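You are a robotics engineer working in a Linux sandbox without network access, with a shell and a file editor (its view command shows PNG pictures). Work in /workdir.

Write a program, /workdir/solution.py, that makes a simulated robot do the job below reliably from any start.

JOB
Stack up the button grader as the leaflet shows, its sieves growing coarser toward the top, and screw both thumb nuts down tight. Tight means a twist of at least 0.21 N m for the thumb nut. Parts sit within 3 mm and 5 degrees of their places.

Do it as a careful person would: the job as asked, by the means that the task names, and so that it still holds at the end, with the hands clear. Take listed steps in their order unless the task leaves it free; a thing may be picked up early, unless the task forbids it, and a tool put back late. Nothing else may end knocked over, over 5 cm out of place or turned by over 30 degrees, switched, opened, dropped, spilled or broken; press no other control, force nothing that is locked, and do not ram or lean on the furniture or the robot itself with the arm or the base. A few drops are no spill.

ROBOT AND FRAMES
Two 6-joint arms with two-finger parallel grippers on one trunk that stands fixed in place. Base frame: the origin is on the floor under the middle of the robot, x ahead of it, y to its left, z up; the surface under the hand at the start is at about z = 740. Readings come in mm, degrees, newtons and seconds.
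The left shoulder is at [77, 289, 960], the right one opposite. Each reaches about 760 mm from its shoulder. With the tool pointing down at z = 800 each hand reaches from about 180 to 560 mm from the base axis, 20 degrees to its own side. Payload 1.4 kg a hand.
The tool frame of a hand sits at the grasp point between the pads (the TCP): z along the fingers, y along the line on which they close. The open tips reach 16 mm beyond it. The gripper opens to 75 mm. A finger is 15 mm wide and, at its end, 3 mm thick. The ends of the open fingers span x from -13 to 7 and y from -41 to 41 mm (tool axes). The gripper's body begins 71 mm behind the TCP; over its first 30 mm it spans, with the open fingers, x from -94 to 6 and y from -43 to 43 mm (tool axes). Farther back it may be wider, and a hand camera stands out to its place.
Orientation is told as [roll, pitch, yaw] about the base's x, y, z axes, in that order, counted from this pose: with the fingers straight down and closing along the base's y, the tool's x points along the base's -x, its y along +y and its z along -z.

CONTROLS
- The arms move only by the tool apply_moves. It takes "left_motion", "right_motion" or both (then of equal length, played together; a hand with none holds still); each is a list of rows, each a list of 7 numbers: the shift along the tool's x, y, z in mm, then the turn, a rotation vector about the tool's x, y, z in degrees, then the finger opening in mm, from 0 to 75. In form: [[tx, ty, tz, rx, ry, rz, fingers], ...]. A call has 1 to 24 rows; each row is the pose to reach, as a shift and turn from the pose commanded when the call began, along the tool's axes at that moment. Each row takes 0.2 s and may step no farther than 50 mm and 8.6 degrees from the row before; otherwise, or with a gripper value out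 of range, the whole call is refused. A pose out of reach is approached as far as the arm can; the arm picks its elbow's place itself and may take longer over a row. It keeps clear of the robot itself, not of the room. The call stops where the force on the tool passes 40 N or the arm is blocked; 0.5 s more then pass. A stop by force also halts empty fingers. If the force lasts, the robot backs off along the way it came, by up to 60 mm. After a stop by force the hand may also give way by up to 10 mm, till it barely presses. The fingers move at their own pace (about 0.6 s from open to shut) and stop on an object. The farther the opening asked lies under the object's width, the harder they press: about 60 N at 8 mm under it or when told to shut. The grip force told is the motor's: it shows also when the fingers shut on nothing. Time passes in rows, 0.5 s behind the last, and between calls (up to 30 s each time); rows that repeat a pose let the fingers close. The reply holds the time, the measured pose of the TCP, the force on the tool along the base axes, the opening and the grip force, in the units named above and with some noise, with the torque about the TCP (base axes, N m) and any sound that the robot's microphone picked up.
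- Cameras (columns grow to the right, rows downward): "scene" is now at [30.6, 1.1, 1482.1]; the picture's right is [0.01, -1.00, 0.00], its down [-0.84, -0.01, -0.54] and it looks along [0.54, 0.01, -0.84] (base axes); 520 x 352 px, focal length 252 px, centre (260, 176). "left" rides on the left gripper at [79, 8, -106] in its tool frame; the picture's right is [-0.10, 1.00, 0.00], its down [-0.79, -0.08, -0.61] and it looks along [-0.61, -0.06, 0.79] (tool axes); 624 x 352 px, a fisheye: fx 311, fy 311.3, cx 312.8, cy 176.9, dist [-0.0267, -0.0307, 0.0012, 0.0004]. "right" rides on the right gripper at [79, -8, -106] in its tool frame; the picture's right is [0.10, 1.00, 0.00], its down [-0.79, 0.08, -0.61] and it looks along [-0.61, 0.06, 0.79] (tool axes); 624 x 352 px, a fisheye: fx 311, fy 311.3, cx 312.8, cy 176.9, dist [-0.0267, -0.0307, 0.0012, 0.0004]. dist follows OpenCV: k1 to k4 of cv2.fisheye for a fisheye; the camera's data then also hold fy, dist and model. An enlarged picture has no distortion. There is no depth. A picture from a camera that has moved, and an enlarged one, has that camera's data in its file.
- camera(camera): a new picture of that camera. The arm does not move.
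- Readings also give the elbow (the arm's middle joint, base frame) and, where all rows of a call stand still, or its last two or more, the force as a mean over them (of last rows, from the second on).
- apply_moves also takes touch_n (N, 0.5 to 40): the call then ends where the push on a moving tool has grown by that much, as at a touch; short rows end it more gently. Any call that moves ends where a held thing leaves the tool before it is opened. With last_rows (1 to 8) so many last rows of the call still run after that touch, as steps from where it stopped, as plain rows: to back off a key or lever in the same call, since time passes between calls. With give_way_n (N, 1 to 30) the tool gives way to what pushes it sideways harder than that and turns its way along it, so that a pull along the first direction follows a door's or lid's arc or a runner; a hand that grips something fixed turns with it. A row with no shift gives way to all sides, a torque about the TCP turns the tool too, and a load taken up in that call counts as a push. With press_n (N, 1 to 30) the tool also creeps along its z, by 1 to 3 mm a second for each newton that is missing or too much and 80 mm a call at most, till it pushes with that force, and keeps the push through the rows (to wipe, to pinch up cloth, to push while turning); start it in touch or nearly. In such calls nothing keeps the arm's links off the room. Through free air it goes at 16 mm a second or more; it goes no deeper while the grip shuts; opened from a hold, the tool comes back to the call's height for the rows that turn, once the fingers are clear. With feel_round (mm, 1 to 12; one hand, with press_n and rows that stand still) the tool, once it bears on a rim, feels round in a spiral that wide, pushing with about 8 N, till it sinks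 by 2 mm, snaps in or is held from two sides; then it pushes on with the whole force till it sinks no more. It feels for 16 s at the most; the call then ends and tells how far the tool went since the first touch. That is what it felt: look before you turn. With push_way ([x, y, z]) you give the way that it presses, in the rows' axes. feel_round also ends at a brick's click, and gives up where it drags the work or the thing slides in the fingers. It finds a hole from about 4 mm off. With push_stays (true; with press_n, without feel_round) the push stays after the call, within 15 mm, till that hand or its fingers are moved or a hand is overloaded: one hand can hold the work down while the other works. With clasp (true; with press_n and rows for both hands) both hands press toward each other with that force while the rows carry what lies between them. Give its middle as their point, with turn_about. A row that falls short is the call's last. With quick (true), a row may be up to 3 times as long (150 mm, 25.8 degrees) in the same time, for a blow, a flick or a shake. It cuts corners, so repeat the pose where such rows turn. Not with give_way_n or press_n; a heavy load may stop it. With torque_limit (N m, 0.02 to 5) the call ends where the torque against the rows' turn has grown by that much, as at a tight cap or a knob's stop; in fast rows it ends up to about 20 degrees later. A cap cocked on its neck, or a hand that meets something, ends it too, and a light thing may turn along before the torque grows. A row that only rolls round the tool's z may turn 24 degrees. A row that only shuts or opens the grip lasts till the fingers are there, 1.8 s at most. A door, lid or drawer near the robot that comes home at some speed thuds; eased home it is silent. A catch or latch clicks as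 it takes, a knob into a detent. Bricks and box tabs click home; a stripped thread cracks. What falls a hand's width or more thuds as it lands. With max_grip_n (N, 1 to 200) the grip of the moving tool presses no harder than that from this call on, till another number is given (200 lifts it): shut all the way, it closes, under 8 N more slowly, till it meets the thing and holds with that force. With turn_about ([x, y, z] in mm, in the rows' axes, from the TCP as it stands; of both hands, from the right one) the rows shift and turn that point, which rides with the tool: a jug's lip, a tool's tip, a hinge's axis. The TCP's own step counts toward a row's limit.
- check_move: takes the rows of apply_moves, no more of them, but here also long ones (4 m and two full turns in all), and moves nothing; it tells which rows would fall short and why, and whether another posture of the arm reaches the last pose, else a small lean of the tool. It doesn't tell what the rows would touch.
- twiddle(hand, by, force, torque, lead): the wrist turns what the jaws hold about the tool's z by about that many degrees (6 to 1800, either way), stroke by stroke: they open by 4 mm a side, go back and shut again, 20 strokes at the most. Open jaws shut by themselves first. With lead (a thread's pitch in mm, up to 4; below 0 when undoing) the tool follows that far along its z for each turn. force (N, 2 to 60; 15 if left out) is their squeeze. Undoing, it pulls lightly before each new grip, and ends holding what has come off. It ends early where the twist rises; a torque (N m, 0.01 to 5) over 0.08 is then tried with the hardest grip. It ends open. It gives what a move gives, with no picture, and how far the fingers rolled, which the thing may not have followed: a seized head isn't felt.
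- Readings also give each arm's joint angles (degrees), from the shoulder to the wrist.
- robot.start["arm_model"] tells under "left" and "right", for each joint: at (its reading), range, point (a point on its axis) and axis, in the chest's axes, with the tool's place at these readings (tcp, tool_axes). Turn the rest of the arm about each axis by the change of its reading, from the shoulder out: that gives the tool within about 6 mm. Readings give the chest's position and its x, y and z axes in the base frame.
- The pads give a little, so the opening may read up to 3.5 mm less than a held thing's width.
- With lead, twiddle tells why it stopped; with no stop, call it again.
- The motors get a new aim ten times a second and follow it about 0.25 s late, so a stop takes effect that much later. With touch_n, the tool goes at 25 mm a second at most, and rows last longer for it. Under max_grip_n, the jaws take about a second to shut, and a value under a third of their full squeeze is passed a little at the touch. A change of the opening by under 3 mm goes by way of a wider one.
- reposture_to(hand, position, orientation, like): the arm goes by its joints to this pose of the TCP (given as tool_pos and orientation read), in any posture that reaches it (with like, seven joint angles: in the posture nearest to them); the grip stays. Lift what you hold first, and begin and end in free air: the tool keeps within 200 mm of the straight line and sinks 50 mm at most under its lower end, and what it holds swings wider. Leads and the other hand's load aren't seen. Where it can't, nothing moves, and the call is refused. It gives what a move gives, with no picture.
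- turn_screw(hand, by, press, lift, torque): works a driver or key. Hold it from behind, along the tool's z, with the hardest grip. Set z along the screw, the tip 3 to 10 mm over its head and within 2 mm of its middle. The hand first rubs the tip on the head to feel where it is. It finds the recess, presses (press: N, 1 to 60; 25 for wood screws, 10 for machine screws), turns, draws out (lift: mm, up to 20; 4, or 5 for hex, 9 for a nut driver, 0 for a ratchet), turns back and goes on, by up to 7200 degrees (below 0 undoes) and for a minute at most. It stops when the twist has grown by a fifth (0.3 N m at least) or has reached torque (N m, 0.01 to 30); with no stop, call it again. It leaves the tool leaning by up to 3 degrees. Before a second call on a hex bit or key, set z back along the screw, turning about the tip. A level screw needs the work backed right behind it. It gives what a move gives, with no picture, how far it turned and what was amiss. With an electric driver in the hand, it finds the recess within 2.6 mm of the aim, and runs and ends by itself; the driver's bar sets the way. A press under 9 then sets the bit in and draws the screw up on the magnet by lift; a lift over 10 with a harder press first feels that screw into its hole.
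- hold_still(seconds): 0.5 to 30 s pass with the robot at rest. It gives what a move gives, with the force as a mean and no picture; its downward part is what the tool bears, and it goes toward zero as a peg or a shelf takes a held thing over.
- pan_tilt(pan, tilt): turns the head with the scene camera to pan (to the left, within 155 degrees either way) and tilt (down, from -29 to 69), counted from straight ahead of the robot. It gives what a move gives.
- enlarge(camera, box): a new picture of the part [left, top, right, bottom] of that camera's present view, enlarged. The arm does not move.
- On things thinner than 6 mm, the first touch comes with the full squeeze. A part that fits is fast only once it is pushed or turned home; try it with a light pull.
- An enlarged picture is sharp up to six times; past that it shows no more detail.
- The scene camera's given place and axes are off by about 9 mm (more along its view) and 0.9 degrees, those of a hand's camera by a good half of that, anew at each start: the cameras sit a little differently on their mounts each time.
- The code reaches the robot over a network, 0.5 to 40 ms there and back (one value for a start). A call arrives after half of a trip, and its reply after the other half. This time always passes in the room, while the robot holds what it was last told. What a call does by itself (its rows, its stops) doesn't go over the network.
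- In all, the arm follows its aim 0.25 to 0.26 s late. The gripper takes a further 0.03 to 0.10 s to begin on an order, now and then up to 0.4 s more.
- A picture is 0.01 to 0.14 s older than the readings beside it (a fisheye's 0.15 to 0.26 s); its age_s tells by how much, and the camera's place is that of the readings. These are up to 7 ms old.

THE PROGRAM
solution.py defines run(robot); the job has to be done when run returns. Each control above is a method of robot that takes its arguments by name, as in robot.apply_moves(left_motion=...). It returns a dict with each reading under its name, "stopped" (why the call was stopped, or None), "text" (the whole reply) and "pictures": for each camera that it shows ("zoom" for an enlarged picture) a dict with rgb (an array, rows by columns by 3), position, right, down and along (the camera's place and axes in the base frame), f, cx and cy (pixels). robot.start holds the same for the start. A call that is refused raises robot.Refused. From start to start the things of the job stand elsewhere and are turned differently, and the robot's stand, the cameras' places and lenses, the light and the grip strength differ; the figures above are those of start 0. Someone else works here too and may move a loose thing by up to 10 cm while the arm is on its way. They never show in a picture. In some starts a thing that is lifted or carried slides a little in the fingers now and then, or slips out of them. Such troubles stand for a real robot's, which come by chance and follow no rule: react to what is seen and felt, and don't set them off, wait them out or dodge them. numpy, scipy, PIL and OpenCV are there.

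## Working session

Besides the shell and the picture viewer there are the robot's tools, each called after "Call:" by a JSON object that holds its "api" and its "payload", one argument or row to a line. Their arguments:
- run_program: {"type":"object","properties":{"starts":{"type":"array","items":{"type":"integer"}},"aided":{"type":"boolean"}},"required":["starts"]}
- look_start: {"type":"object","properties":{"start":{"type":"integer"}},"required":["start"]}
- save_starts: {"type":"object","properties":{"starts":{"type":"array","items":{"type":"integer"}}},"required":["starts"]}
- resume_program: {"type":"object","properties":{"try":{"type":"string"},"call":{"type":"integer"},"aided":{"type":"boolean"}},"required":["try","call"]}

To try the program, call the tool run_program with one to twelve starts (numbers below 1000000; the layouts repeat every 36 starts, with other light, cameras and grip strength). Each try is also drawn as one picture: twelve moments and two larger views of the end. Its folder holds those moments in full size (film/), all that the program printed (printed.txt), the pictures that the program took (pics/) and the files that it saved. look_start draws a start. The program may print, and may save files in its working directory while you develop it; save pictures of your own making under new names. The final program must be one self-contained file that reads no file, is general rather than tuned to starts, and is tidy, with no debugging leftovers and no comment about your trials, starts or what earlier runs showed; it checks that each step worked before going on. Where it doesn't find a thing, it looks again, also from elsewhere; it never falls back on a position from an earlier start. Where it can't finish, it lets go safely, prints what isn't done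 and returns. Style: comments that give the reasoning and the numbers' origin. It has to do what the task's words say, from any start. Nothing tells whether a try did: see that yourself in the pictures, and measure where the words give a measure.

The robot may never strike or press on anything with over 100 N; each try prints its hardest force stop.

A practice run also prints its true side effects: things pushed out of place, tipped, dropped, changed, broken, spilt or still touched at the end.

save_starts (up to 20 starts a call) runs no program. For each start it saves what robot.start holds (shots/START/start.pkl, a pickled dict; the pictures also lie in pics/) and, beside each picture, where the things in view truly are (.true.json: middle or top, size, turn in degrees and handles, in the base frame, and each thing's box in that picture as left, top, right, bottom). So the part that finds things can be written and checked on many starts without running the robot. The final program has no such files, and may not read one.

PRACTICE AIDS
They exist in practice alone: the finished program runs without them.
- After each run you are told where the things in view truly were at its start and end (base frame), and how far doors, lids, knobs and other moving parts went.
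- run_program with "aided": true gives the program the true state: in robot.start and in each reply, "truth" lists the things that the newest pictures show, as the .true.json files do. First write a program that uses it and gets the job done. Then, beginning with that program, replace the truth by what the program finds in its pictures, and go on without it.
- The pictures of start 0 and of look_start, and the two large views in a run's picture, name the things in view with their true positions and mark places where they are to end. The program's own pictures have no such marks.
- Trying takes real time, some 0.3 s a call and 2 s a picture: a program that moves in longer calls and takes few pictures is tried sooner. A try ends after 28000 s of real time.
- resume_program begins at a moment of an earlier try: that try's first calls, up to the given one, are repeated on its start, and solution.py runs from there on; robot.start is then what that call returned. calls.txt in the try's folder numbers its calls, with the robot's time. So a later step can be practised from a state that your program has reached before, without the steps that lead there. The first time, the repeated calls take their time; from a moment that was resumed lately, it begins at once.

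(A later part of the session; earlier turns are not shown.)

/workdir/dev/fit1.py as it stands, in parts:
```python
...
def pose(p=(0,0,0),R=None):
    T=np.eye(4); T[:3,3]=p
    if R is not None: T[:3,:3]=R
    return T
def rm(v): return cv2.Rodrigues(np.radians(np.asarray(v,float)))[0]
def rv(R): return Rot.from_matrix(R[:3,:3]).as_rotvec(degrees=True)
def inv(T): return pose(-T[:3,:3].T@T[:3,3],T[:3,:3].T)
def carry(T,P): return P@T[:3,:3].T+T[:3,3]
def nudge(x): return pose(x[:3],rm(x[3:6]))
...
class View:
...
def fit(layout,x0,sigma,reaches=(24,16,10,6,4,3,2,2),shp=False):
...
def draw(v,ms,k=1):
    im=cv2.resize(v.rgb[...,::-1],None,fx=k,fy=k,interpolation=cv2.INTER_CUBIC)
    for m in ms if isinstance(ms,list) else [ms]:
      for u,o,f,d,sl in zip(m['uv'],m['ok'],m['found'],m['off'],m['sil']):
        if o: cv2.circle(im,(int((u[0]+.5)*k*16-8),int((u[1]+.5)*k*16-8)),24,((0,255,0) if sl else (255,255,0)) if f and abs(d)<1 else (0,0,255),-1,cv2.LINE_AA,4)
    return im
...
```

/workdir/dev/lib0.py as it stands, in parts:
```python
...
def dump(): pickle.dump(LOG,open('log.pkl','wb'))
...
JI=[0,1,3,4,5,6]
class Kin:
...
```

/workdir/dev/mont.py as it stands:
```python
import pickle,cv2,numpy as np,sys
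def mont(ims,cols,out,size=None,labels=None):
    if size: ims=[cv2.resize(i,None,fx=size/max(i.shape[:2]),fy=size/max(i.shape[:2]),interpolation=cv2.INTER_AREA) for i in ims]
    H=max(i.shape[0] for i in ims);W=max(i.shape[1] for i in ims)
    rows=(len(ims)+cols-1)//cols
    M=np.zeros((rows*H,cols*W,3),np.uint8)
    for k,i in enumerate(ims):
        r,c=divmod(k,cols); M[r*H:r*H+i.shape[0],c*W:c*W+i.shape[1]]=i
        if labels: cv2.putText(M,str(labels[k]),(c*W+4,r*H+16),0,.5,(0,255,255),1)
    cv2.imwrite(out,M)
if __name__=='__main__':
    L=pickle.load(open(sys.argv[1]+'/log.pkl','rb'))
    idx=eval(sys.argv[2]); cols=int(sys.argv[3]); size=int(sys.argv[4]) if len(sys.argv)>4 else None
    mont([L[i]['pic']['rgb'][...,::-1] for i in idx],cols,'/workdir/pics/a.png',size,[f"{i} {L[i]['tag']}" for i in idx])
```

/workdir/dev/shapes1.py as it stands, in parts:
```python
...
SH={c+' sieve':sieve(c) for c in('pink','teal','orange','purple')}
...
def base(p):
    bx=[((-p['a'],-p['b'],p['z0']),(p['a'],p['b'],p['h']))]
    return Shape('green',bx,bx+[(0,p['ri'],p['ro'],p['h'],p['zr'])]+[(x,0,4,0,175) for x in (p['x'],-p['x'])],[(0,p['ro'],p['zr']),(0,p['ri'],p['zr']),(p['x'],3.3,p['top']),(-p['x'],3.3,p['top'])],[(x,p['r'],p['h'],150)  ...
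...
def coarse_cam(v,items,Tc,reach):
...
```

```bash
cd /workdir; cat dev/geo2.py; python3 dev/mont.py runs/007_start0 "range(0,24)" 6 300; python3 -c "
import pickle
L=pickle.load(open('runs/007_start0/log.pkl','rb'))
print(len(L),[l['tag'] for l in L])
print(L[3]['truth'][0]); print(L[3]['read']); print({k:v for k,v in L[3]['pic'].items() if k!='rgb'})
print(pickle.load(open('runs/007_start0/model.pkl','rb')))
"
```

```text
from shapes1 import *
from mont import mont
out=[];ims=[]
for s in (3,6,9):
    L=pickle.load(open(f'../runs/006_start{s}/log.pkl','rb'))
    TR=[t for t in L[1]['truth'] if t['name'] in SH];B=[t for t in L[1]['truth'] if t['name']=='grader base'][0]
    W=[pose([*t['centre'][:2],740],rm([0,0,t['yaw']])) for t in TR];S=[SH[t['name']] for t in TR]
    V=[View(L[i]['pic']) for i in (1,2,3,4)];C=[]
    for v in V:
        Tc=coarse_cam(v,list(zip(S,W)),v.T,60)
        x,sd,M=fit(lambda x:[(v,sh,inv(Tc@nudge(x))@w) for sh,w in zip(S,W) if (inv(Tc)@w)[2,3]>80],np.zeros(6),[15]*3+[3]*3,(30,20,14,10,7,5,4,3,3))
        C.append(Tc@nudge(x));E=inv(v.T)@C[-1];print(s,'cam err',E[:3,3],rv(E))
    def lay(x): 
        return [(v,sh,inv(c@nudge(x[6*i:]))@w@nudge([*x[24+3*j:26+3*j],0,0,0,x[26+3*j]])) for i,(v,c) in enumerate(zip(V,C)) for j,(sh,w) in enumerate(zip(S,W)) if (inv(c)@w)[2,3]>80]
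    x,sd,M=fit(lay,np.zeros(24+3*len(W)),([15]*3+[3]*3)*4+[.4,.4,.5]*len(W),(4,3,2,2))
    C=[c@nudge(x[6*i:]) for i,c in enumerate(C)]
    print('obj',x[24:].reshape(-1,3)[:,:2].ravel())
    for v,c in zip(V,C): E=inv(v.T)@c;print(s,'cam err',E[:3,3],rv(E))
    out.append((V,C,pose([*B['centre'][:2],740],rm([0,0,B['yaw']]))))
pickle.dump(out,open('/tmp/geo2.pkl','wb'))
69 ['scene:full', 'scene:z:table', 'right:z:cal', 'right:z:cal', 'right:z:cal', 'right:z:cal', 'right:z:cal', 'right:z:cal', 'right:z:cal', 'right:z:cal', 'right:z:cal', 'right:z:cal', 'right:z:cal', 'right:z:cal', 'right:z:cal', 'right:z:cal', 'right:z:cal', 'right:z:cal', 'right:z:cal', 'right:z:cal', 'right:z:cal', 'right:z:cal', 'right:z:cal', 'right:z:cal', 'right:z:cal', 'right:z:cal', 'right:z:lash', 'right:z:lash', 'right:z:lash', 'right:z:lash', 'right:z:lash', 'right:z:lash', 'right:z:lash', 'scene:z:hand', 'scene:z:hand', 'scene:z:hand', 'scene:z:hand', 'scene:z:hand', 'left:z:cal', 'left:z:cal', 'left:z:cal', 'left:z:cal', 'left:z:cal', 'left:z:cal', 'left:z:cal', 'left:z:cal', 'left:z:cal', 'left:z:cal', 'left:z:cal', 'left:z:cal', 'left:z:cal', 'left:z:cal', 'left:z:cal', 'left:z:cal', 'left:z:cal', 'left:z:cal', 'left:z:cal', 'left:z:cal', 'left:z:cal', 'left:z:cal', 'left:z:cal', 'left:z:cal', 'left:z:lash', 'left:z:lash', 'left:z:lash', 'left:z:lash', 'left:z:lash', 'left:z:lash', 'left:z:lash']
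{'name': 'grader base', 'centre': [540.0, -43.0, 828.0], 'size': [170.0, 115.0, 175.0], 'yaw': -92.0, 'tilt': 0, 'foot_top_z': [740.0, 915.0]}
{'stopped': None, 't': 9.0, 'left_tool_pos': [233.3, 473.7, 987.8], 'left_orientation': [0.5, -0.3, 40.3], 'left_wrist_force': [2.2, 0.6, 0.7], 'left_moment': [0.08, 0.0, 0.04], 'left_width': 74.8, 'left_grip_force': 0.2, 'left_joint angles': [-44.1, 3.3, 0.0, 99.3, 77.0, 90.5, -3.8], 'left_elbow': [86.1, 327.5, 1224.9], 'right_tool_pos': [350.3, -99.4, 906.2], 'right_orientation': [-7.0, -7.6, 41.1], 'right_wrist_force': [-3.0, -2.5, 1.8], 'right_moment': [0.07, 0.05, 0.01], 'right_width': 75.0, 'right_grip_force': 0.1, 'right_joint angles': [38.1, 21.5, 0.0, 95.2, 55.3, 96.6, -3.0], 'right_elbow': [151.1, -228.0, 1205.4], 'chest position': [0.0, 0.0, 960.0], 'chest axes': [[1.0, 0.0, 0.0], [0.0, 1.0, 0.0], [0.0, 0.0, 1.0]], 'head pan, tilt': [0.0, 60.0], 'taken': '', '1.82 times; it has an f, cx and cy of its own': '', "right joints allow a turn about the tool's z of": [120.0, -120.0], '1.26 times; it has an f, cx and cy of its own': ''}
{'position': array([ 277.4, -156.3, 1001.3]), 'right': array([-0.712 ,  0.6893, -0.1341]), 'down': array([0.4274, 0.5769, 0.6961]), 'along': array([ 0.5572,  0.4383, -0.7053]), 'f': 392.5, 'cx': 313.9, 'cy': 339.2, 'age_s': 0.221}
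{'left': {'at': [31.94, 17.02, 0.0, 88.32, 74.23, 90.58, 31.68], 'range': [[-148.0, 173.0], [-88.0, 118.0], [0.0, 0.0], [2.0, 175.0], [-88.0, 88.0], [2.0, 178.0], [-118.0, 118.0]], 'point': [[60.0, 300.0, -40.9], [77.0, 289.4, 0.0], [77.0, 289.4, 0.0], [142.5, 248.5, 252.4], [356.5, 115.1, 245.5], [390.5, 94.0, 171.8], [357.4, 115.0, 136.2]], 'axis': [[0.0, 0.0, -1.0], [0.529, 0.8486, 0.0], [0.0, 0.0, 0.0], [0.529, 0.8486, 0.0], [0.529, 0.8486, 0.0], [0.8486, -0.529, 0.0076], [-0.0119, -0.0046, 0.9999]], 'slides': [False, False, False, False, False, False, False], 'tcp': [315.0, 115.8, 4.7], 'tool_axes': [[-0.9999, 0.0046, -0.0119], [0.0045, 1.0, 0.0047], [0.0119, 0.0046, -0.9999]]}, 'right': {'at': [26.05, 6.91, 0.0, 92.44, 79.93, 90.57, 25.92], 'range': [[-148.0, 173.0], [-88.0, 118.0], [0.0, 0.0], [2.0, 175.0], [-88.0, 88.0], [2.0, 178.0], [-118.0, 118.0]], 'point': [[60.0, -300.0, -40.9], [78.0, -291.2, 0.0], [78.0, -291.2, 0.0], [106.5, -277.2, 262.1], [332.4, -166.8, 281.5], [368.8, -149.0, 208.0], [333.8, -166.5, 172.2]], 'axis': [[0.0, 0.0, 1.0], [-0.4392, 0.8984, 0.0], [0.0, 0.0, 0.0], [-0.4392, 0.8984, 0.0], [-0.4392, 0.8984, 0.0], [-0.8983, -0.4392, -0.0125], [0.0156, -0.0035, -0.9999]], 'slides': [False, False, False, False, False, False, False], 'tcp': [291.9, -167.1, 40.5], 'tool_axes': [[-0.9999, -0.0022, -0.0156], [-0.0022, 1.0, -0.0035], [0.0156, -0.0035, -0.9999]]}}
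```

View /workdir/pics/a.png

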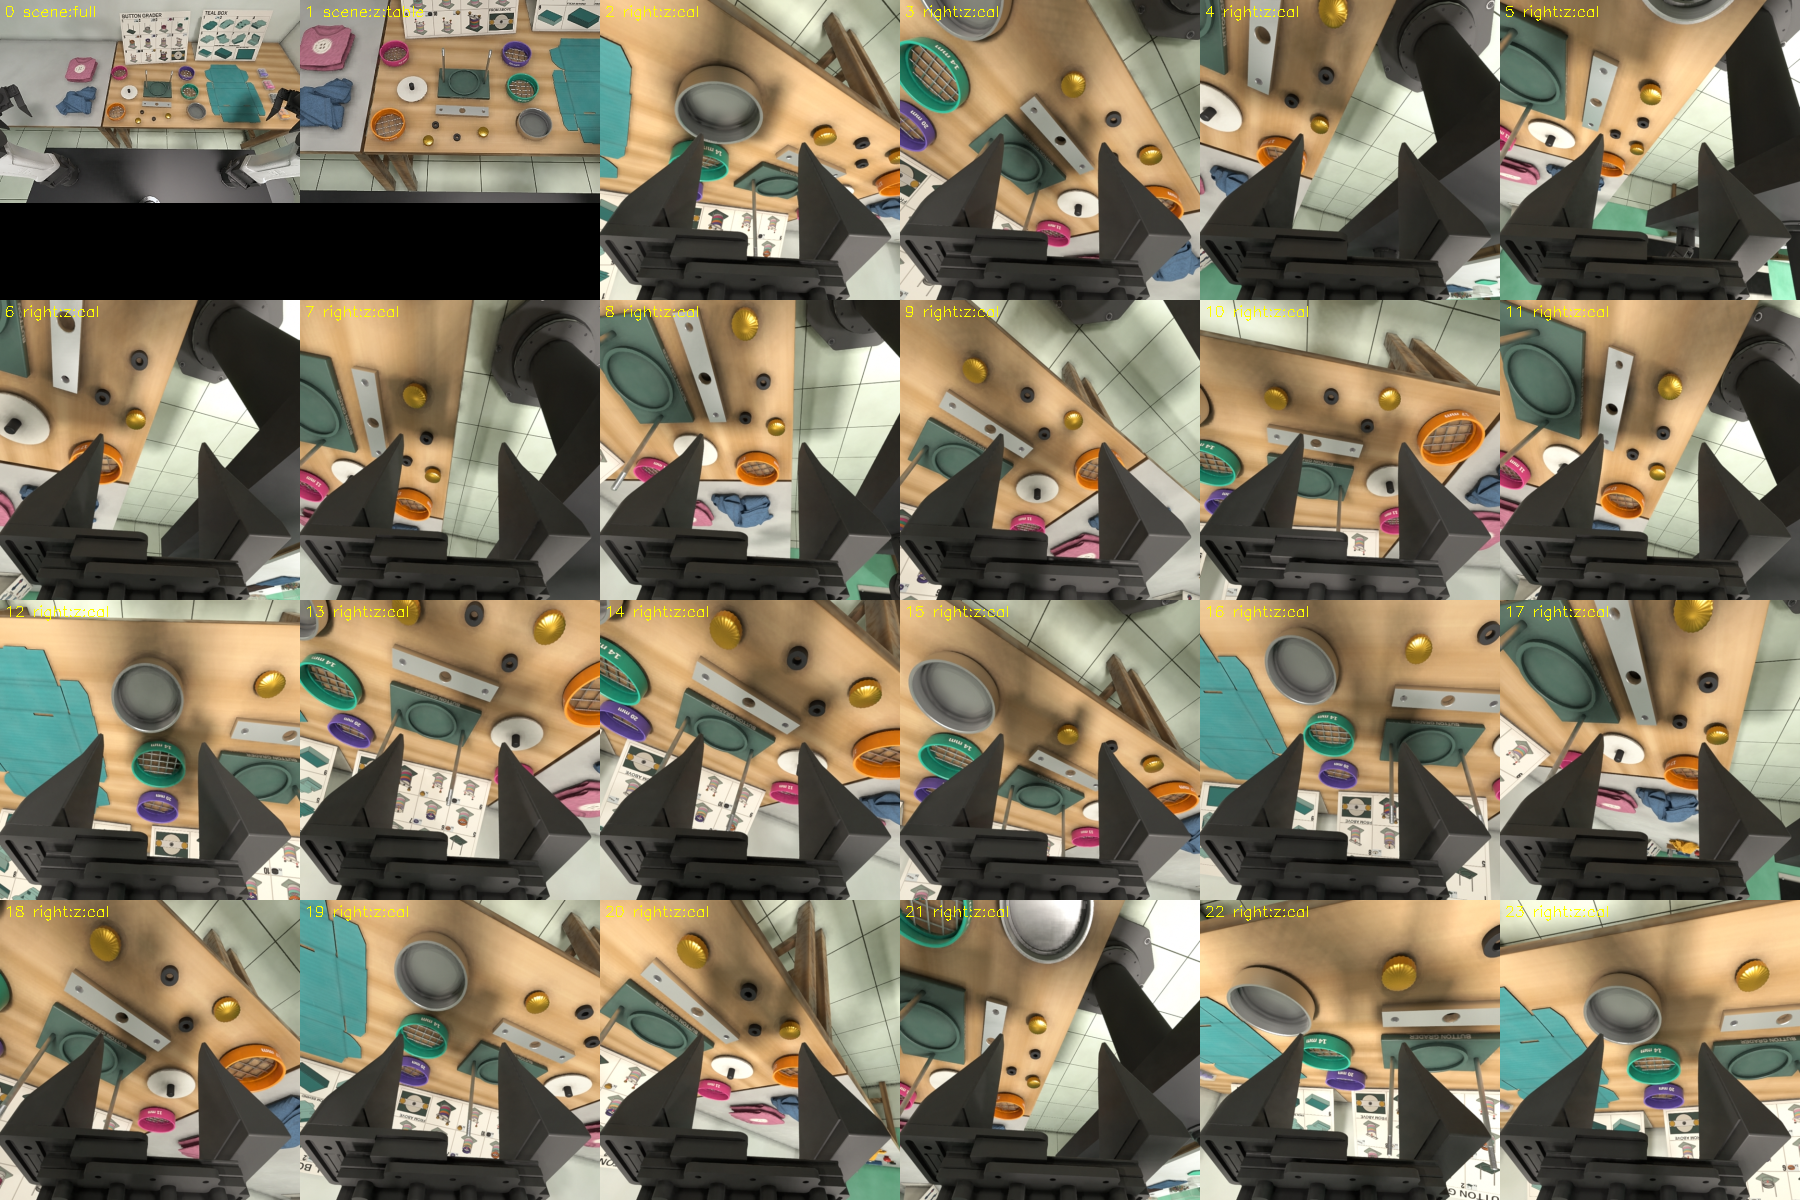

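```bash
cd /workdir/dev; cat > cal1.py <<'E'
from shapes1 import *
import fit1
from mont import mont
res={}
for s in (0,15):
    L=pickle.load(open(f'../runs/007_start{s}/log.pkl','rb'))
    TR={}
    for l in L[:2]:
        for t in l['truth']:
            if t['name'] in SH or t['name']=='grader base': TR[(t['name'],tuple(t['centre']))]=t
    TR=list(TR.values())
    SH['grader base']=base(dict(a=84.9,b=57.4,z0=2.8,h=12.8,ro=51.8,ri=46.75,zr=20.6,x=67,r=3.9,top=175))
    W=[pose([*t['centre'][:2],740],rm([0,0,t['yaw']])) for t in TR];S=[SH[t['name']] for t in TR]
    print(len(W))
    for h in ('right','left'):
        idx=[i for i,l in enumerate(L) if l['tag'] in(h+':z:cal',h+':z:lash')]
        st=np.array([L[i]['pic']['rgb'].mean(2) for i in idx[:24]])
        mask=np.percentile(st,85,axis=0)<112
        mask[:200]=0
        mask=cv2.dilate(mask.astype(np.uint8),np.ones((11,11)))
        cv2.imwrite(f'/tmp/mask_{s}_{h}.png',mask*255)
        tr0=fit1.trace
        def trace2(v,shape,T,gap=9):
            m=tr0(v,shape,T,gap);uv=np.clip(m['uv'].astype(int),0,623);m['ok']&=(mask[uv[:,1],uv[:,0]]==0)&(carry(T,m['P'])[:,2]>30);return m
        fit1.trace=trace2
        import shapes1;shapes1.trace=trace2
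        V=[View(L[i]['pic']) for i in idx];C=[];ims=[];SD=[]
        for v in V:
            Tc=coarse_cam(v,list(zip(S,W)),v.T,60)
            lay=lambda x:[(v,sh,inv(Tc@nudge(x))@w) for sh,w in zip(S,W) if (inv(Tc)@w)[2,3]>80]
            x,sd,M=fit(lay,np.zeros(6),[15]*3+[3]*3,(30,20,14,10,7,5,4,3,3,2))
            C.append(Tc@nudge(x));E=inv(v.T)@C[-1]
            good=sum((m['found']&(abs(m['off'])<1)).sum() for m in M)/sum(m['ok'].sum() for m in M)
            print(s,h,'cam err',E[:3,3],rv(E),sd,round(good,2));ims.append(draw(v,M));SD.append(np.r_[sd,good])
        def lay(x): 
            return [(v,sh,inv(c)@w@nudge([*x[3*j:3*j+2],0,0,0,x[2+3*j]])) for i,(v,c) in enumerate(zip(V,C)) for j,(sh,w) in enumerate(zip(S,W)) if (inv(c)@w)[2,3]>80]
        fit1.trace=tr0
        mont(ims[:24],6,f'/workdir/pics/cal_{s}_{h}.png',330)
        res[s,h]=dict(C=C,G=[v.T for v in V],SD=SD,read=[L[i]['read'] for i in idx],model=pickle.load(open(f'../runs/007_start{s}/model.pkl','rb'))[h])
pickle.dump(res,open('/workdir/dev/cal1.pkl','wb'))
E
time python3 cal1.py
```

```text
12
0 right cam err [-1.08  3.95 -1.79] [ 1.69 -1.16 -3.27] [0.16 0.18 0.12 0.03 0.03 0.03] 0.8
0 right cam err [-0.99  6.41 -1.59] [ 1.01 -1.36 -4.3 ] [0.18 0.21 0.1  0.03 0.03 0.02] 0.84
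0 right cam err [-7.19  8.39 -3.8 ] [ 3.63  0.61 -1.82] [0.43 0.46 0.34 0.08 0.06 0.07] 0.85
0 right cam err [-7.54  9.13 -2.34] [ 3.05  1.98 -0.88] [0.26 0.32 0.23 0.05 0.04 0.04] 0.77
0 right cam err [-6.49  9.19 -2.11] [ 3.36  0.35 -2.58] [0.45 0.55 0.28 0.1  0.07 0.06] 0.81
0 right cam err [-6.09 11.34 -2.62] [ 3.18  0.23 -3.11] [0.31 0.41 0.27 0.06 0.05 0.04] 0.77
0 right cam err [-2.65  8.62 -0.86] [ 2.74 -0.52 -3.6 ] [0.26 0.37 0.15 0.05 0.04 0.03] 0.82
0 right cam err [-0.85  3.39  2.17] [ 0.17 -1.95 -4.54] [0.39 0.36 0.17 0.05 0.06 0.04] 0.86
0 right cam err [-0.67 -1.16  2.16] [-1.75 -1.81 -4.3 ] [0.22 0.24 0.11 0.04 0.03 0.02] 0.85
0 right cam err [-6.29 10.32 -1.91] [ 3.25  0.85 -2.59] [0.23 0.31 0.17 0.05 0.04 0.03] 0.79
0 right cam err [ 0.67  1.81 -2.25] [-0.53 -1.21 -4.2 ] [0.26 0.26 0.14 0.04 0.04 0.03] 0.81
0 right cam err [-0.49 -0.03  0.96] [-1.49 -1.44 -4.54] [0.2  0.23 0.11 0.04 0.03 0.02] 0.84
0 right cam err [0.06 3.38 0.55] [-0.46 -1.32 -4.72] [0.16 0.17 0.08 0.03 0.03 0.02] 0.81
0 right cam err [-0.73  4.26 -0.7 ] [ 0.51 -1.57 -4.33] [0.17 0.19 0.09 0.03 0.02 0.02] 0.84
0 right cam err [ 0.55  0.47 -1.87] [-1.28 -1.18 -4.26] [0.21 0.23 0.1  0.04 0.03 0.02] 0.84
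0 right cam err [-4.72  7.56 -1.68] [ 2.86 -0.48 -3.11] [0.2  0.26 0.13 0.04 0.04 0.03] 0.78
0 right cam err [-1.37  3.75  0.15] [ 0.17 -1.75 -4.42] [0.21 0.19 0.09 0.03 0.03 0.02] 0.87
0 right cam err [ 0.42  4.41 -2.35] [ 0.69 -1.33 -4.13] [0.22 0.29 0.13 0.04 0.03 0.02] 0.82
0 right cam err [-2.59  4.86  0.42] [ 1.03 -1.57 -4.27] [0.25 0.23 0.14 0.04 0.04 0.04] 0.79
0 right cam err [-5.93 10.37 -1.76] [ 3.17  1.35 -1.92] [0.26 0.28 0.18 0.04 0.04 0.04] 0.79
0 right cam err [-1.29 -1.27  0.57] [-2.41 -0.97 -4.04] [0.15 0.14 0.08 0.03 0.03 0.02] 0.81
0 right cam err [-0.49 -0.35 -0.94] [-1.26 -1.29 -4.04] [0.22 0.19 0.12 0.03 0.04 0.03] 0.81
0 right cam err [-3.97  7.33 -1.8 ] [ 3.14 -0.43 -2.6 ] [0.21 0.27 0.14 0.04 0.04 0.04] 0.77
0 right cam err [-7.96  9.57 -4.63] [ 3.62  0.99 -1.46] [0.54 0.41 0.42 0.1  0.09 0.13] 0.83
0 right cam err [-1.37  5.6  -1.55] [ 0.52 -1.64 -4.12] [0.17 0.19 0.08 0.03 0.03 0.02] 0.84
0 right cam err [ 0.12  5.19 -1.48] [ 0.78 -1.55 -4.38] [0.16 0.19 0.08 0.03 0.03 0.02] 0.85
0 right cam err [ 0.31  4.74 -1.42] [ 0.91 -1.51 -4.38] [0.14 0.17 0.07 0.03 0.02 0.02] 0.84
0 right cam err [ 0.36  4.71 -1.35] [ 1.01 -1.43 -4.3 ] [0.14 0.18 0.09 0.03 0.02 0.01] 0.84
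0 right cam err [ 0.69  4.33 -1.24] [ 1.13 -1.34 -4.19] [0.16 0.2  0.09 0.03 0.02 0.02] 0.82
0 right cam err [-1.08  4.99 -1.09] [ 0.84 -1.46 -3.97] [0.16 0.2  0.09 0.03 0.02 0.02] 0.82
0 right cam err [-1.01  4.89 -1.16] [ 0.76 -1.5  -3.99] [0.14 0.17 0.09 0.03 0.02 0.01] 0.82
0 left cam err [-5.81  9.84  3.49] [1.2  1.59 2.55] [0.39 0.37 0.34 0.07 0.06 0.06] 0.69
0 left cam err [-9.47  0.32 -0.02] [-2.27  0.45  1.46] [0.26 0.34 0.18 0.05 0.04 0.03] 0.77
0 left cam err [-8.47 -3.17  1.49] [-2.77 -0.18  0.48] [0.22 0.22 0.15 0.04 0.04 0.02] 0.7
0 left cam err [-9.9   2.45 -2.45] [-2.27  0.1  -0.44] [0.14 0.15 0.09 0.03 0.02 0.02] 0.73
0 left cam err [-10.65   2.8    0.52] [-2.17  0.71  1.53] [0.13 0.17 0.13 0.03 0.02 0.02] 0.74
0 left cam err [-10.78   1.31   4.31] [-2.05  1.08  1.55] [0.35 0.42 0.18 0.06 0.05 0.04] 0.79
0 left cam err [-8.65 -2.59 -0.5 ] [-2.53 -0.33  0.8 ] [0.18 0.22 0.09 0.04 0.03 0.02] 0.74
0 left cam err [-9.26  4.96  0.97] [-1.49  1.46  1.69] [0.22 0.24 0.15 0.03 0.03 0.03] 0.75
0 left cam err [-4.46  8.9   3.82] [0.38 0.97 2.45] [0.51 0.71 0.44 0.1  0.07 0.1 ] 0.8
0 left cam err [-7.07 -0.78 -4.66] [-1.9  -1.24 -1.19] [0.2  0.2  0.13 0.03 0.03 0.02] 0.74
0 left cam err [-5.35  7.98  3.79] [0.2  1.37 2.47] [0.48 0.53 0.52 0.09 0.09 0.11] 0.8
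0 left cam err [-4.84 -4.99 -1.18] [-2.52 -1.52 -0.35] [0.29 0.26 0.14 0.04 0.05 0.03] 0.79
0 left cam err [-9.55 -0.39 -2.28] [-2.35 -0.47 -0.74] [0.23 0.23 0.12 0.04 0.04 0.02] 0.77
0 left cam err [-4.64 -5.72 -6.09] [-1.78 -2.11 -1.34] [0.24 0.24 0.12 0.03 0.03 0.02] 0.82
0 left cam err [-8.08  0.95 -6.5 ] [-1.99 -0.9  -1.32] [0.18 0.18 0.12 0.03 0.03 0.02] 0.76
0 left cam err [-5.5  -1.54 -4.5 ] [-1.45 -1.69 -2.1 ] [0.31 0.25 0.15 0.04 0.04 0.03] 0.76
0 left cam err [-6.17 -2.04 -3.97] [-1.83 -1.39 -1.65] [0.24 0.24 0.13 0.04 0.04 0.03] 0.77
0 left cam err [-6.46 -1.18 -3.89] [-2.29 -1.07 -0.58] [0.15 0.15 0.08 0.03 0.03 0.02] 0.73
0 left cam err [-6.83  9.94  2.38] [0.34 1.98 2.09] [0.32 0.26 0.23 0.05 0.07 0.05] 0.75
0 left cam err [-3.59  9.46  4.38] [1.96 0.4  2.66] [0.31 0.28 0.29 0.08 0.05 0.08] 0.73
0 left cam err [-7.13  2.53 -3.17] [-2.29 -0.14 -0.77] [0.22 0.19 0.12 0.03 0.04 0.03] 0.75
0 left cam err [-10.01   2.89   1.88] [-2.05  1.09  1.6 ] [0.32 0.33 0.14 0.04 0.04 0.04] 0.75
0 left cam err [-10.36   0.91   3.2 ] [-1.97  0.69  2.13] [0.31 0.33 0.14 0.05 0.04 0.03] 0.75
0 left cam err [-10.72   1.61   2.63] [-2.21  0.79  1.2 ] [0.3  0.27 0.15 0.04 0.05 0.04] 0.77
0 left cam err [-10.63   0.58   2.01] [-2.41  0.71  0.95] [0.18 0.25 0.14 0.04 0.03 0.03] 0.78
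0 left cam err [-12.27   0.01   1.12] [-2.12  0.65  1.29] [0.17 0.24 0.13 0.04 0.03 0.02] 0.8
0 left cam err [-11.83   0.07   1.53] [-2.27  0.7   1.44] [0.16 0.23 0.11 0.04 0.02 0.02] 0.81
0 left cam err [-11.66  -0.5    1.27] [-2.2   0.67  1.54] [0.17 0.25 0.09 0.04 0.02 0.02] 0.79
0 left cam err [-11.54   0.54   0.95] [-2.18  0.6   1.57] [0.21 0.27 0.08 0.04 0.03 0.02] 0.79
0 left cam err [-10.13   0.9    1.23] [-2.34  0.67  1.29] [0.21 0.27 0.09 0.04 0.03 0.02] 0.79
0 left cam err [-10.49   0.66   1.53] [-2.38  0.67  1.2 ] [0.17 0.26 0.09 0.04 0.02 0.02] 0.8
12
15 right cam err [-3.59 -3.83  5.74] [-1.48  1.06  0.25] [0.09 0.12 0.08 0.02 0.02 0.02] 0.83
15 right cam err [-2.28 -7.62  9.34] [-1.08  1.01  0.77] [0.16 0.17 0.08 0.03 0.03 0.02] 0.86
15 right cam err [-1.12 -3.81  5.61] [-0.8   1.52  0.37] [0.1  0.13 0.07 0.02 0.02 0.02] 0.84
15 right cam err [-0.25 -6.08 10.26] [-1.23  0.   -0.45] [0.41 0.52 0.33 0.09 0.06 0.06] 0.87
15 right cam err [-1.19 -4.49  8.21] [-1.49 -0.18 -1.21] [0.17 0.18 0.13 0.03 0.03 0.03] 0.85
15 right cam err [-1.36 -8.48 11.84] [-1.48  0.22 -0.41] [0.37 0.54 0.24 0.09 0.06 0.05] 0.85
15 right cam err [-0.28 -4.55  9.84] [-1.36  0.49  0.02] [0.26 0.36 0.29 0.05 0.04 0.04] 0.84
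15 right cam err [ 0.18 -6.9  10.52] [-1.39  0.75 -0.34] [0.21 0.34 0.15 0.05 0.03 0.03] 0.86
15 right cam err [-0.72 -3.15  9.17] [-1.68  0.42 -0.88] [0.18 0.29 0.25 0.04 0.02 0.04] 0.88
15 right cam err [-3.81 -6.    9.71] [0.   1.07 0.62] [0.28 0.19 0.11 0.03 0.04 0.02] 0.84
15 right cam err [-0.86 -4.52  6.48] [-1.    1.32  0.02] [0.17 0.22 0.13 0.03 0.02 0.02] 0.86
15 right cam err [-0.49 -7.24  9.67] [-1.57 -0.06 -0.29] [0.19 0.25 0.15 0.04 0.03 0.02] 0.84
15 right cam err [-3.06 -5.15  6.43] [-0.44  1.72  0.95] [0.16 0.18 0.08 0.03 0.03 0.02] 0.84
15 right cam err [-3.24 -7.05  7.9 ] [-0.22  1.16  0.61] [0.16 0.14 0.09 0.03 0.03 0.02] 0.84
15 right cam err [-0.78 -5.6   6.92] [-0.77  1.2   0.41] [0.15 0.15 0.1  0.02 0.02 0.02] 0.88
15 right cam err [-2.56 -5.08  5.51] [-0.02  1.52  0.79] [0.17 0.18 0.1  0.03 0.03 0.02] 0.88
15 right cam err [-2.52 -6.54  7.06] [-1.2   0.51 -0.25] [0.13 0.22 0.11 0.04 0.02 0.02] 0.81
15 right cam err [-4.4  -7.56  9.34] [-0.65  1.28  0.62] [0.21 0.17 0.09 0.03 0.03 0.02] 0.85
15 right cam err [-1.38 -4.89  5.91] [-0.84  1.48  0.64] [0.14 0.2  0.09 0.03 0.02 0.02] 0.86
15 right cam err [-2.01 -5.97  7.52] [-0.51  1.11  0.38] [0.22 0.24 0.17 0.04 0.03 0.03] 0.87
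15 right cam err [ 0.08 -5.33 10.24] [-1.74 -0.33 -0.94] [0.18 0.17 0.12 0.03 0.03 0.02] 0.85
15 right cam err [-3.91 -4.32  6.82] [0.64 0.85 0.64] [0.11 0.1  0.09 0.02 0.02 0.01] 0.86
15 right cam err [-3.31 -4.01  4.99] [-0.02  1.38  0.71] [0.14 0.13 0.08 0.03 0.03 0.02] 0.84
15 right cam err [-3.16 -5.61  6.14] [-1.43  0.48 -0.44] [0.15 0.19 0.12 0.03 0.03 0.03] 0.82
15 right cam err [-2.91 -6.34  8.78] [-1.07  1.11  0.88] [0.11 0.11 0.08 0.02 0.02 0.01] 0.86
15 right cam err [-1.01 -6.44  8.53] [-0.94  1.23  0.53] [0.1  0.12 0.08 0.02 0.02 0.01] 0.85
15 right cam err [-1.6  -7.25  8.32] [-0.87  1.15  0.41] [0.11 0.14 0.09 0.03 0.02 0.01] 0.84
15 right cam err [-1.61 -6.57  7.85] [-1.    1.21  0.32] [0.14 0.17 0.08 0.03 0.02 0.02] 0.84
15 right cam err [-1.49 -6.55  7.04] [-1.05  1.17  0.22] [0.19 0.19 0.09 0.03 0.03 0.02] 0.83
15 right cam err [-3.72 -6.19  7.68] [-1.14  1.05  0.47] [0.18 0.19 0.08 0.03 0.03 0.02] 0.81
15 right cam err [-3.7  -5.89  8.2 ] [-1.27  1.46  0.6 ] [0.13 0.17 0.08 0.03 0.02 0.02] 0.84
15 left cam err [ -5.65  -6.81 -12.16] [ 0.22 -0.44 -3.92] [0.34 0.44 0.32 0.08 0.06 0.07] 0.83
15 left cam err [-4.48 -3.03 -6.32] [-1.06  0.06 -3.6 ] [0.27 0.33 0.26 0.05 0.05 0.05] 0.82
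15 left cam err [-2.57  7.   -3.04] [ 2.42 -0.16 -2.8 ] [0.26 0.36 0.21 0.05 0.04 0.02] 0.81
15 left cam err [ 1.73 10.81 -4.14] [ 2.93  1.55 -1.55] [0.23 0.22 0.11 0.05 0.04 0.02] 0.74
15 left cam err [4.95 1.89 0.68] [3.16 1.   0.06] [0.12 0.14 0.1  0.03 0.02 0.02] 0.82
15 left cam err [ 3.29  1.88 -7.04] [ 2.45 -0.16 -2.39] [0.26 0.29 0.12 0.04 0.04 0.02] 0.87
15 left cam err [ 0.07  3.89 -4.63] [ 2.63 -0.01 -2.49] [0.11 0.13 0.08 0.02 0.02 0.02] 0.81
15 left cam err [ 5.49  2.09 -9.38] [ 2.89  0.5  -2.25] [0.39 0.45 0.16 0.07 0.06 0.03] 0.86
15 left cam err [-1.89  9.26 -3.23] [ 2.97  1.07 -1.7 ] [0.16 0.18 0.07 0.03 0.03 0.02] 0.82
15 left cam err [ -5.73  -3.07 -14.75] [ 1.11  0.08 -4.35] [0.66 0.7  0.58 0.1  0.11 0.13] 0.86
15 left cam err [1.61 6.14 3.68] [2.39 2.13 0.94] [0.26 0.18 0.13 0.03 0.04 0.02] 0.79
15 left cam err [ -5.64  -4.73 -15.29] [ 1.5  -0.17 -3.92] [0.86 0.6  0.76 0.13 0.18 0.16] 0.91
15 left cam err [-6.21 11.01 -2.06] [ 2.58  1.88 -0.76] [0.35 0.31 0.14 0.06 0.06 0.03] 0.79
15 left cam err [5.88 4.71 1.7 ] [2.83 1.96 0.41] [0.2  0.18 0.12 0.03 0.03 0.02] 0.79
15 left cam err [-1.66  9.91  7.38] [1.21 3.34 0.83] [0.26 0.23 0.1  0.03 0.04 0.03] 0.84
15 left cam err [-1.16  4.35  3.76] [2.79 1.69 0.82] [0.21 0.16 0.13 0.03 0.04 0.03] 0.79
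15 left cam err [-1.65  6.72  7.99] [1.34 2.86 1.13] [0.29 0.25 0.17 0.04 0.05 0.03] 0.79
15 left cam err [ 4.32  7.82 -0.52] [ 3.    1.76 -0.35] [0.2  0.16 0.09 0.03 0.04 0.02] 0.81
15 left cam err [-0.54  8.6   5.99] [1.99 3.09 1.06] [0.28 0.21 0.13 0.03 0.04 0.02] 0.77
15 left cam err [-2.3   8.04  0.13] [ 2.89  2.24 -0.19] [0.16 0.12 0.06 0.03 0.03 0.02] 0.77
15 left cam err [-1.77 -6.04 -9.09] [ 0.19 -1.28 -3.93] [0.27 0.17 0.17 0.04 0.06 0.05] 0.82
15 left cam err [-4.62 -0.61 -7.31] [-1.75  0.61 -3.77] [0.23 0.21 0.2  0.05 0.04 0.06] 0.81
15 left cam err [-2.13  3.32  0.27] [ 3.12  1.05 -0.58] [0.17 0.18 0.1  0.04 0.03 0.03] 0.8
15 left cam err [ 2.17  1.46 -7.25] [ 2.6   0.41 -2.63] [0.22 0.27 0.17 0.04 0.03 0.04] 0.8
15 left cam err [ 3.9   6.02 -5.41] [ 2.64  0.46 -2.24] [0.15 0.19 0.06 0.03 0.03 0.02] 0.81
15 left cam err [ 2.09  5.64 -5.13] [ 2.92  0.28 -2.09] [0.14 0.19 0.06 0.03 0.03 0.02] 0.82
15 left cam err [ 1.49  4.99 -5.4 ] [ 2.99  0.36 -2.19] [0.14 0.18 0.09 0.03 0.02 0.02] 0.83
15 left cam err [ 1.1   4.85 -5.02] [ 2.99  0.33 -2.29] [0.14 0.2  0.09 0.03 0.02 0.02] 0.83
15 left cam err [ 0.73  4.31 -4.65] [ 2.97  0.22 -2.39] [0.2  0.24 0.09 0.04 0.03 0.02] 0.82
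15 left cam err [ 2.81  4.7  -5.34] [ 2.76  0.4  -2.56] [0.16 0.22 0.09 0.04 0.02 0.02] 0.83
15 left cam err [ 2.6   5.01 -6.02] [ 2.79  0.45 -2.43] [0.15 0.2  0.09 0.03 0.02 0.02] 0.83
real	0m50.136s
user	0m48.217s
sys	0m2.179s
```

```bash
cd /workdir/dev; cat > cal2.py <<'E'
from fit1 import *
import lib0
from lib0 import Kin,JI
res=pickle.load(open('cal1.pkl','rb'))
def frames(K,q):
    R=np.eye(3);t=np.zeros(3);P=[];A=[]
    for a,p,d in zip(K.ax,K.pt,np.radians(q-K.q0)):
        P.append(R@p+t);A.append(R@a); r=cv2.Rodrigues(a*d)[0]; t=R@(p-r@p)+t;R=R@r
    return np.array(P),np.array(A),R@K.tcp+t,R@K.R0
def build(key,feats):
    d=res[key];K=Kin(d['model']);h=key[1];X=[];Y=[];qp=None;Wt=[]
    for C,G,rd,sd in zip(d['C'],d['G'],d['read'],d['SD']):
        q=np.array(rd[h+'_joint angles'])[JI];P,A,p,R=frames(K,q);c=G[:3,3]
        J=np.vstack([np.radians(np.cross(A,c-P)).T,A.T])
        Rc=G[:3,:3];B=np.kron(np.eye(2),Rc.T);J=B@J
        E=inv(G)@C;y=np.r_[E[:3,3],rv(E)]
        pts=[(P[2]+P[1])/2,(P[3]+P[2])/2,P[4],P[5]+R[:,2]*40+R[:,0]*25];ms=[1.4,1.,.45,.9];lk=[1,2,3,5]
        tau=np.array([sum(m*9.81*np.cross(x-P[j],[0,0,-1])@A[j]/1000 for x,m,l in zip(pts,ms,lk) if l>=j) for j in range(6)])
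        dirn=np.sign(q-qp) if qp is not None else 0*q;qp=q
        cols=[];sg=[];nm=[]
        def add(n,M,s): cols.append(M);sg.extend([s]*M.shape[1] if np.isscalar(s) else s);nm.extend([n]*M.shape[1])
        add('mount',np.eye(6),[4]*3+[1]*3)
        if 'o' in feats: add('off',J,2)
        if 'g' in feats: add('sag',(J*tau)[:,1:],.5)
        if 'b' in feats: add('lash',J*dirn,.3)
        if 'e' in feats: add('sin',J*np.sin(np.radians(q)),1);add('cos',J*np.cos(np.radians(q)),1)
        if 'E' in feats: add('sin2',J*np.sin(2*np.radians(q)),1);add('cos2',J*np.cos(2*np.radians(q)),1)
        if 'k' in feats: add('gain',J*np.radians(q-[20,30,90,50,90,0]),1)
        if 'r' in feats: add('root',B@np.vstack([np.c_[np.eye(3),np.radians(np.cross(np.eye(3),c-P[0])).T],np.c_[np.zeros((3,3)),np.eye(3)]]),[3]*3+[1]*3)
        if 'l' in feats:
            for j in range(5):
                a=A[j];u=np.cross(a,A[j+1]) if abs(a@A[j+1])<.5 else (P[j+1]-P[j]);u/=np.linalg.norm(u);F=np.array([a,u,np.cross(a,u)])
                add('link%d'%j,B@np.vstack([np.c_[F.T,np.radians(np.cross(F,c-P[j+1])).T],np.c_[np.zeros((3,3)),F.T]]),[1]*3+[.3]*3)
        X.append(np.hstack(cols));Y.append(y)
    return np.array(X),np.array(Y),np.array(sg),nm
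w=np.array([1/.5]*3+[1/.1]*3)
def solve(X,Y,sg):
    A=(X*w[:,None]).reshape(-1,X.shape[2]);b=(Y*w).ravel()
    return np.linalg.solve(A.T@A+np.diag(sg**-2.),A.T@b)
if __name__=='__main__':
  for feats in ('o','og','ob','ogb','ogbr','ogbk','ogbe','ogbl','ogblr','ogbelr','ogbeE'):
    print(feats)
    for key in res:
        X,Y,sg,nm=build(key,feats);x=solve(X,Y,sg)
        loo=np.array([Y[i]-X[i]@solve(np.delete(X,i,0),np.delete(Y,i,0),sg) for i in range(len(Y))])
        print('  ',key,(Y-X@x).std(0),loo.std(0))
        if feats in('ogb','ogbe'): print('      ',{n:x[[i for i,m in enumerate(nm) if m==n]] for n in dict.fromkeys(nm)})
E
python3 cal2.py
```

```text
o
   (0, 'right') [1.5  1.16 1.08 0.2  0.17 0.21] [1.6  1.25 1.2  0.22 0.18 0.22]
   (0, 'left') [1.18 1.41 1.16 0.16 0.18 0.23] [1.27 1.49 1.26 0.17 0.19 0.24]
   (15, 'right') [1.26 1.89 1.13 0.17 0.18 0.16] [1.33 1.99 1.19 0.18 0.19 0.17]
   (15, 'left') [2.85 2.13 2.47 0.22 0.22 0.23] [3.09 2.25 2.69 0.23 0.23 0.25]
og
   (0, 'right') [1.49 1.24 1.07 0.17 0.16 0.2 ] [1.6  1.35 1.2  0.18 0.18 0.21]
   (0, 'left') [1.24 1.08 0.94 0.18 0.17 0.21] [1.35 1.16 1.04 0.2  0.18 0.23]
   (15, 'right') [1.17 1.05 0.87 0.19 0.17 0.17] [1.25 1.12 0.95 0.21 0.19 0.18]
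   (15, 'left') [2.82 1.73 2.46 0.23 0.22 0.25] [3.12 1.87 2.7  0.26 0.24 0.28]
ob
   (0, 'right') [1.14 1.07 0.89 0.19 0.14 0.21] [1.25 1.16 1.02 0.21 0.15 0.23]
   (0, 'left') [1.17 1.3  0.89 0.12 0.15 0.22] [1.29 1.4  0.97 0.14 0.16 0.25]
   (15, 'right') [1.05 1.61 0.94 0.17 0.13 0.15] [1.14 1.73 1.03 0.19 0.14 0.16]
   (15, 'left') [2.55 1.88 2.04 0.22 0.23 0.22] [2.83 2.02 2.29 0.24 0.25 0.25]
ogb
   (0, 'right') [1.12 1.16 0.85 0.16 0.13 0.2 ] [1.25 1.29 0.97 0.18 0.14 0.23]
       {'mount': array([ 0.34,  1.23, -0.73, -0.2 , -0.67, -0.03]), 'off': array([ 1.42,  0.25, -0.77,  1.23,  3.61, -1.41]), 'sag': array([ 0.1 , -0.14,  0.55,  0.13, -0.52]), 'lash': array([-0.2 , -0.07,  0.01, -0.05, -0.  , -0.07])}
   (0, 'left') [1.21 1.05 0.69 0.14 0.14 0.22] [1.35 1.14 0.78 0.16 0.15 0.24]
       {'mount': array([-2.64,  2.69, -0.11,  0.33, -0.13,  0.58]), 'off': array([ 1.47, -2.37,  2.55, -2.65,  1.6 ,  1.3 ]), 'sag': array([ 0.13, -0.24,  0.63,  0.14,  0.04]), 'lash': array([-0.11, -0.  , -0.  , -0.12, -0.08, -0.03])}
   (15, 'right') [1.02 1.01 0.81 0.19 0.12 0.15] [1.12 1.1  0.92 0.22 0.13 0.17]
       {'mount': array([-0.86, -5.78,  8.97, -0.15, -0.13,  0.08]), 'off': array([-0.17, -2.24,  1.83, -1.18, -1.23, -0.71]), 'sag': array([ 0.16, -0.19,  0.74,  0.51,  0.43]), 'lash': array([-0.12, -0.03, -0.06, -0.1 , -0.09, -0.03])}
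   (15, 'left') [2.55 1.64 2.04 0.23 0.24 0.23] [2.89 1.8  2.3  0.27 0.27 0.27]
       {'mount': array([-2.45,  3.3 , -2.31, -0.19, -0.45,  0.14]), 'off': array([-1.78,  2.55, -3.32,  3.27, -0.62,  0.67]), 'sag': array([-0.09,  0.31, -0.29,  0.12, -0.43]), 'lash': array([-0.28, -0.06,  0.05, -0.  , -0.12, -0.02])}
ogbr
   (0, 'right') [0.42 0.64 0.49 0.08 0.08 0.12] [0.47 0.72 0.57 0.1  0.09 0.13]
   (0, 'left') [0.64 0.7  0.41 0.09 0.12 0.12] [0.76 0.78 0.5  0.11 0.13 0.14]
   (15, 'right') [0.3  0.34 0.27 0.05 0.09 0.04] [0.34 0.4  0.32 0.06 0.1  0.05]
   (15, 'left') [0.66 0.65 0.52 0.12 0.12 0.1 ] [0.78 0.74 0.6  0.15 0.14 0.12]
ogbk
   (0, 'right') [1.04 0.97 0.83 0.15 0.12 0.22] [1.18 1.11 0.97 0.18 0.15 0.24]
   (0, 'left') [1.24 0.83 0.81 0.14 0.13 0.19] [1.42 0.93 0.94 0.17 0.15 0.22]
   (15, 'right') [0.76 0.76 0.74 0.17 0.13 0.14] [0.86 0.85 0.85 0.2  0.15 0.16]
   (15, 'left') [2.14 1.38 1.97 0.22 0.24 0.28] [2.5  1.56 2.31 0.26 0.28 0.33]
ogbe
   (0, 'right') [1.   0.96 0.81 0.16 0.12 0.21] [1.15 1.12 0.95 0.19 0.14 0.24]
       {'mount': array([-0.03,  0.41,  0.03, -0.27, -0.64, -0.16]), 'off': array([ 0.18, -0.59, -1.21,  1.12,  4.58, -1.29]), 'sag': array([ 0.33,  0.1 ,  0.52, -0.  , -0.42]), 'lash': array([-0.18, -0.07, -0.03, -0.05, -0.01, -0.09]), 'sin': array([ 0.5 , -1.21, -1.13,  0.61, -1.02,  0.07]), 'cos': array([ 1.2 , -0.49, -0.6 , -0.02,  0.16,  0.03])}
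   (0, 'left') [1.24 0.84 0.81 0.14 0.12 0.18] [1.44 0.94 0.97 0.18 0.14 0.22]
       {'mount': array([-2.64,  2.3 ,  0.5 ,  0.2 , -0.08,  0.58]), 'off': array([ 0.78, -2.43,  2.07, -2.65,  2.51,  1.37]), 'sag': array([ 0.14, -0.05, -0.22, -0.35,  0.14]), 'lash': array([-0.13,  0.  ,  0.  , -0.1 , -0.08, -0.02]), 'sin': array([ 0.64, -0.28, -0.46, -0.39, -0.96, -0.06]), 'cos': array([ 0.37,  0.1 ,  0.44,  1.18,  0.47, -0.11])}
   (15, 'right') [0.74 0.75 0.73 0.17 0.12 0.14] [0.86 0.88 0.84 0.21 0.14 0.16]
       {'mount': array([-1.1 , -5.27,  9.29, -0.34, -0.1 ,  0.05]), 'off': array([-0.5 , -1.97,  1.5 , -1.15, -0.96, -0.5 ]), 'sag': array([ 0.07,  0.04, -0.37, -0.6 ,  0.52]), 'lash': array([-0.19, -0.04, -0.03, -0.04, -0.08, -0.01]), 'sin': array([ 0.75,  0.17, -0.7 , -0.61, -0.25, -0.01]), 'cos': array([-0.2 ,  0.38,  0.74,  1.44,  0.71, -0.18])}
   (15, 'left') [2.05 1.38 1.94 0.22 0.24 0.27] [2.4  1.58 2.34 0.28 0.29 0.33]
       {'mount': array([-2.43,  2.07, -2.17, -0.1 , -0.4 ,  0.11]), 'off': array([-1.98,  1.51, -3.63,  1.07, -1.9 ,  0.46]), 'sag': array([ 0.04,  0.3 ,  0.21,  0.58, -0.89]), 'lash': array([-0.17, -0.08,  0.  ,  0.02, -0.11,  0.  ]), 'sin': array([-0.87,  0.2 , -0.31,  2.33,  1.31, -0.07]), 'cos': array([ 0.75,  0.16, -1.04,  0.98, -0.26,  0.24])}
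ogbl
   (0, 'right') [0.8  0.72 0.68 0.13 0.11 0.15] [0.97 0.87 0.82 0.17 0.13 0.18]
   (0, 'left') [0.96 0.6  0.49 0.08 0.11 0.11] [1.15 0.7  0.59 0.1  0.13 0.13]
   (15, 'right') [0.62 0.4  0.64 0.13 0.1  0.07] [0.73 0.52 0.75 0.16 0.12 0.09]
   (15, 'left') [2.4  1.25 1.71 0.18 0.16 0.19] [2.93 1.49 2.09 0.23 0.2  0.24]
ogblr
   (0, 'right') [0.41 0.6  0.42 0.07 0.07 0.11] [0.5  0.75 0.54 0.1  0.09 0.13]
   (0, 'left') [0.5  0.52 0.33 0.08 0.11 0.1 ] [0.6  0.64 0.43 0.1  0.13 0.12]
   (15, 'right') [0.26 0.32 0.24 0.05 0.08 0.04] [0.32 0.42 0.3  0.06 0.1  0.05]
   (15, 'left') [0.55 0.55 0.39 0.11 0.11 0.1 ] [0.67 0.68 0.49 0.14 0.14 0.13]
ogbelr
   (0, 'right') [0.41 0.57 0.38 0.06 0.07 0.1 ] [0.49 0.74 0.5  0.09 0.09 0.13]
   (0, 'left') [0.52 0.49 0.33 0.08 0.1  0.09] [0.64 0.61 0.45 0.11 0.14 0.12]
   (15, 'right') [0.24 0.31 0.23 0.04 0.08 0.03] [0.3  0.43 0.32 0.06 0.1  0.04]
   (15, 'left') [0.54 0.53 0.38 0.09 0.11 0.08] [0.67 0.66 0.49 0.12 0.14 0.11]
ogbeE
   (0, 'right') [0.9  0.95 0.77 0.17 0.1  0.21] [1.06 1.12 0.93 0.2  0.12 0.27]
   (0, 'left') [1.2  0.81 0.8  0.14 0.1  0.19] [1.41 0.93 0.99 0.2  0.15 0.29]
   (15, 'right') [0.71 0.74 0.75 0.16 0.12 0.13] [0.86 0.86 0.9  0.21 0.15 0.18]
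   (15, 'left') [1.96 1.37 1.9  0.22 0.23 0.28] [2.36 1.64 2.31 0.28 0.29 0.36]
```

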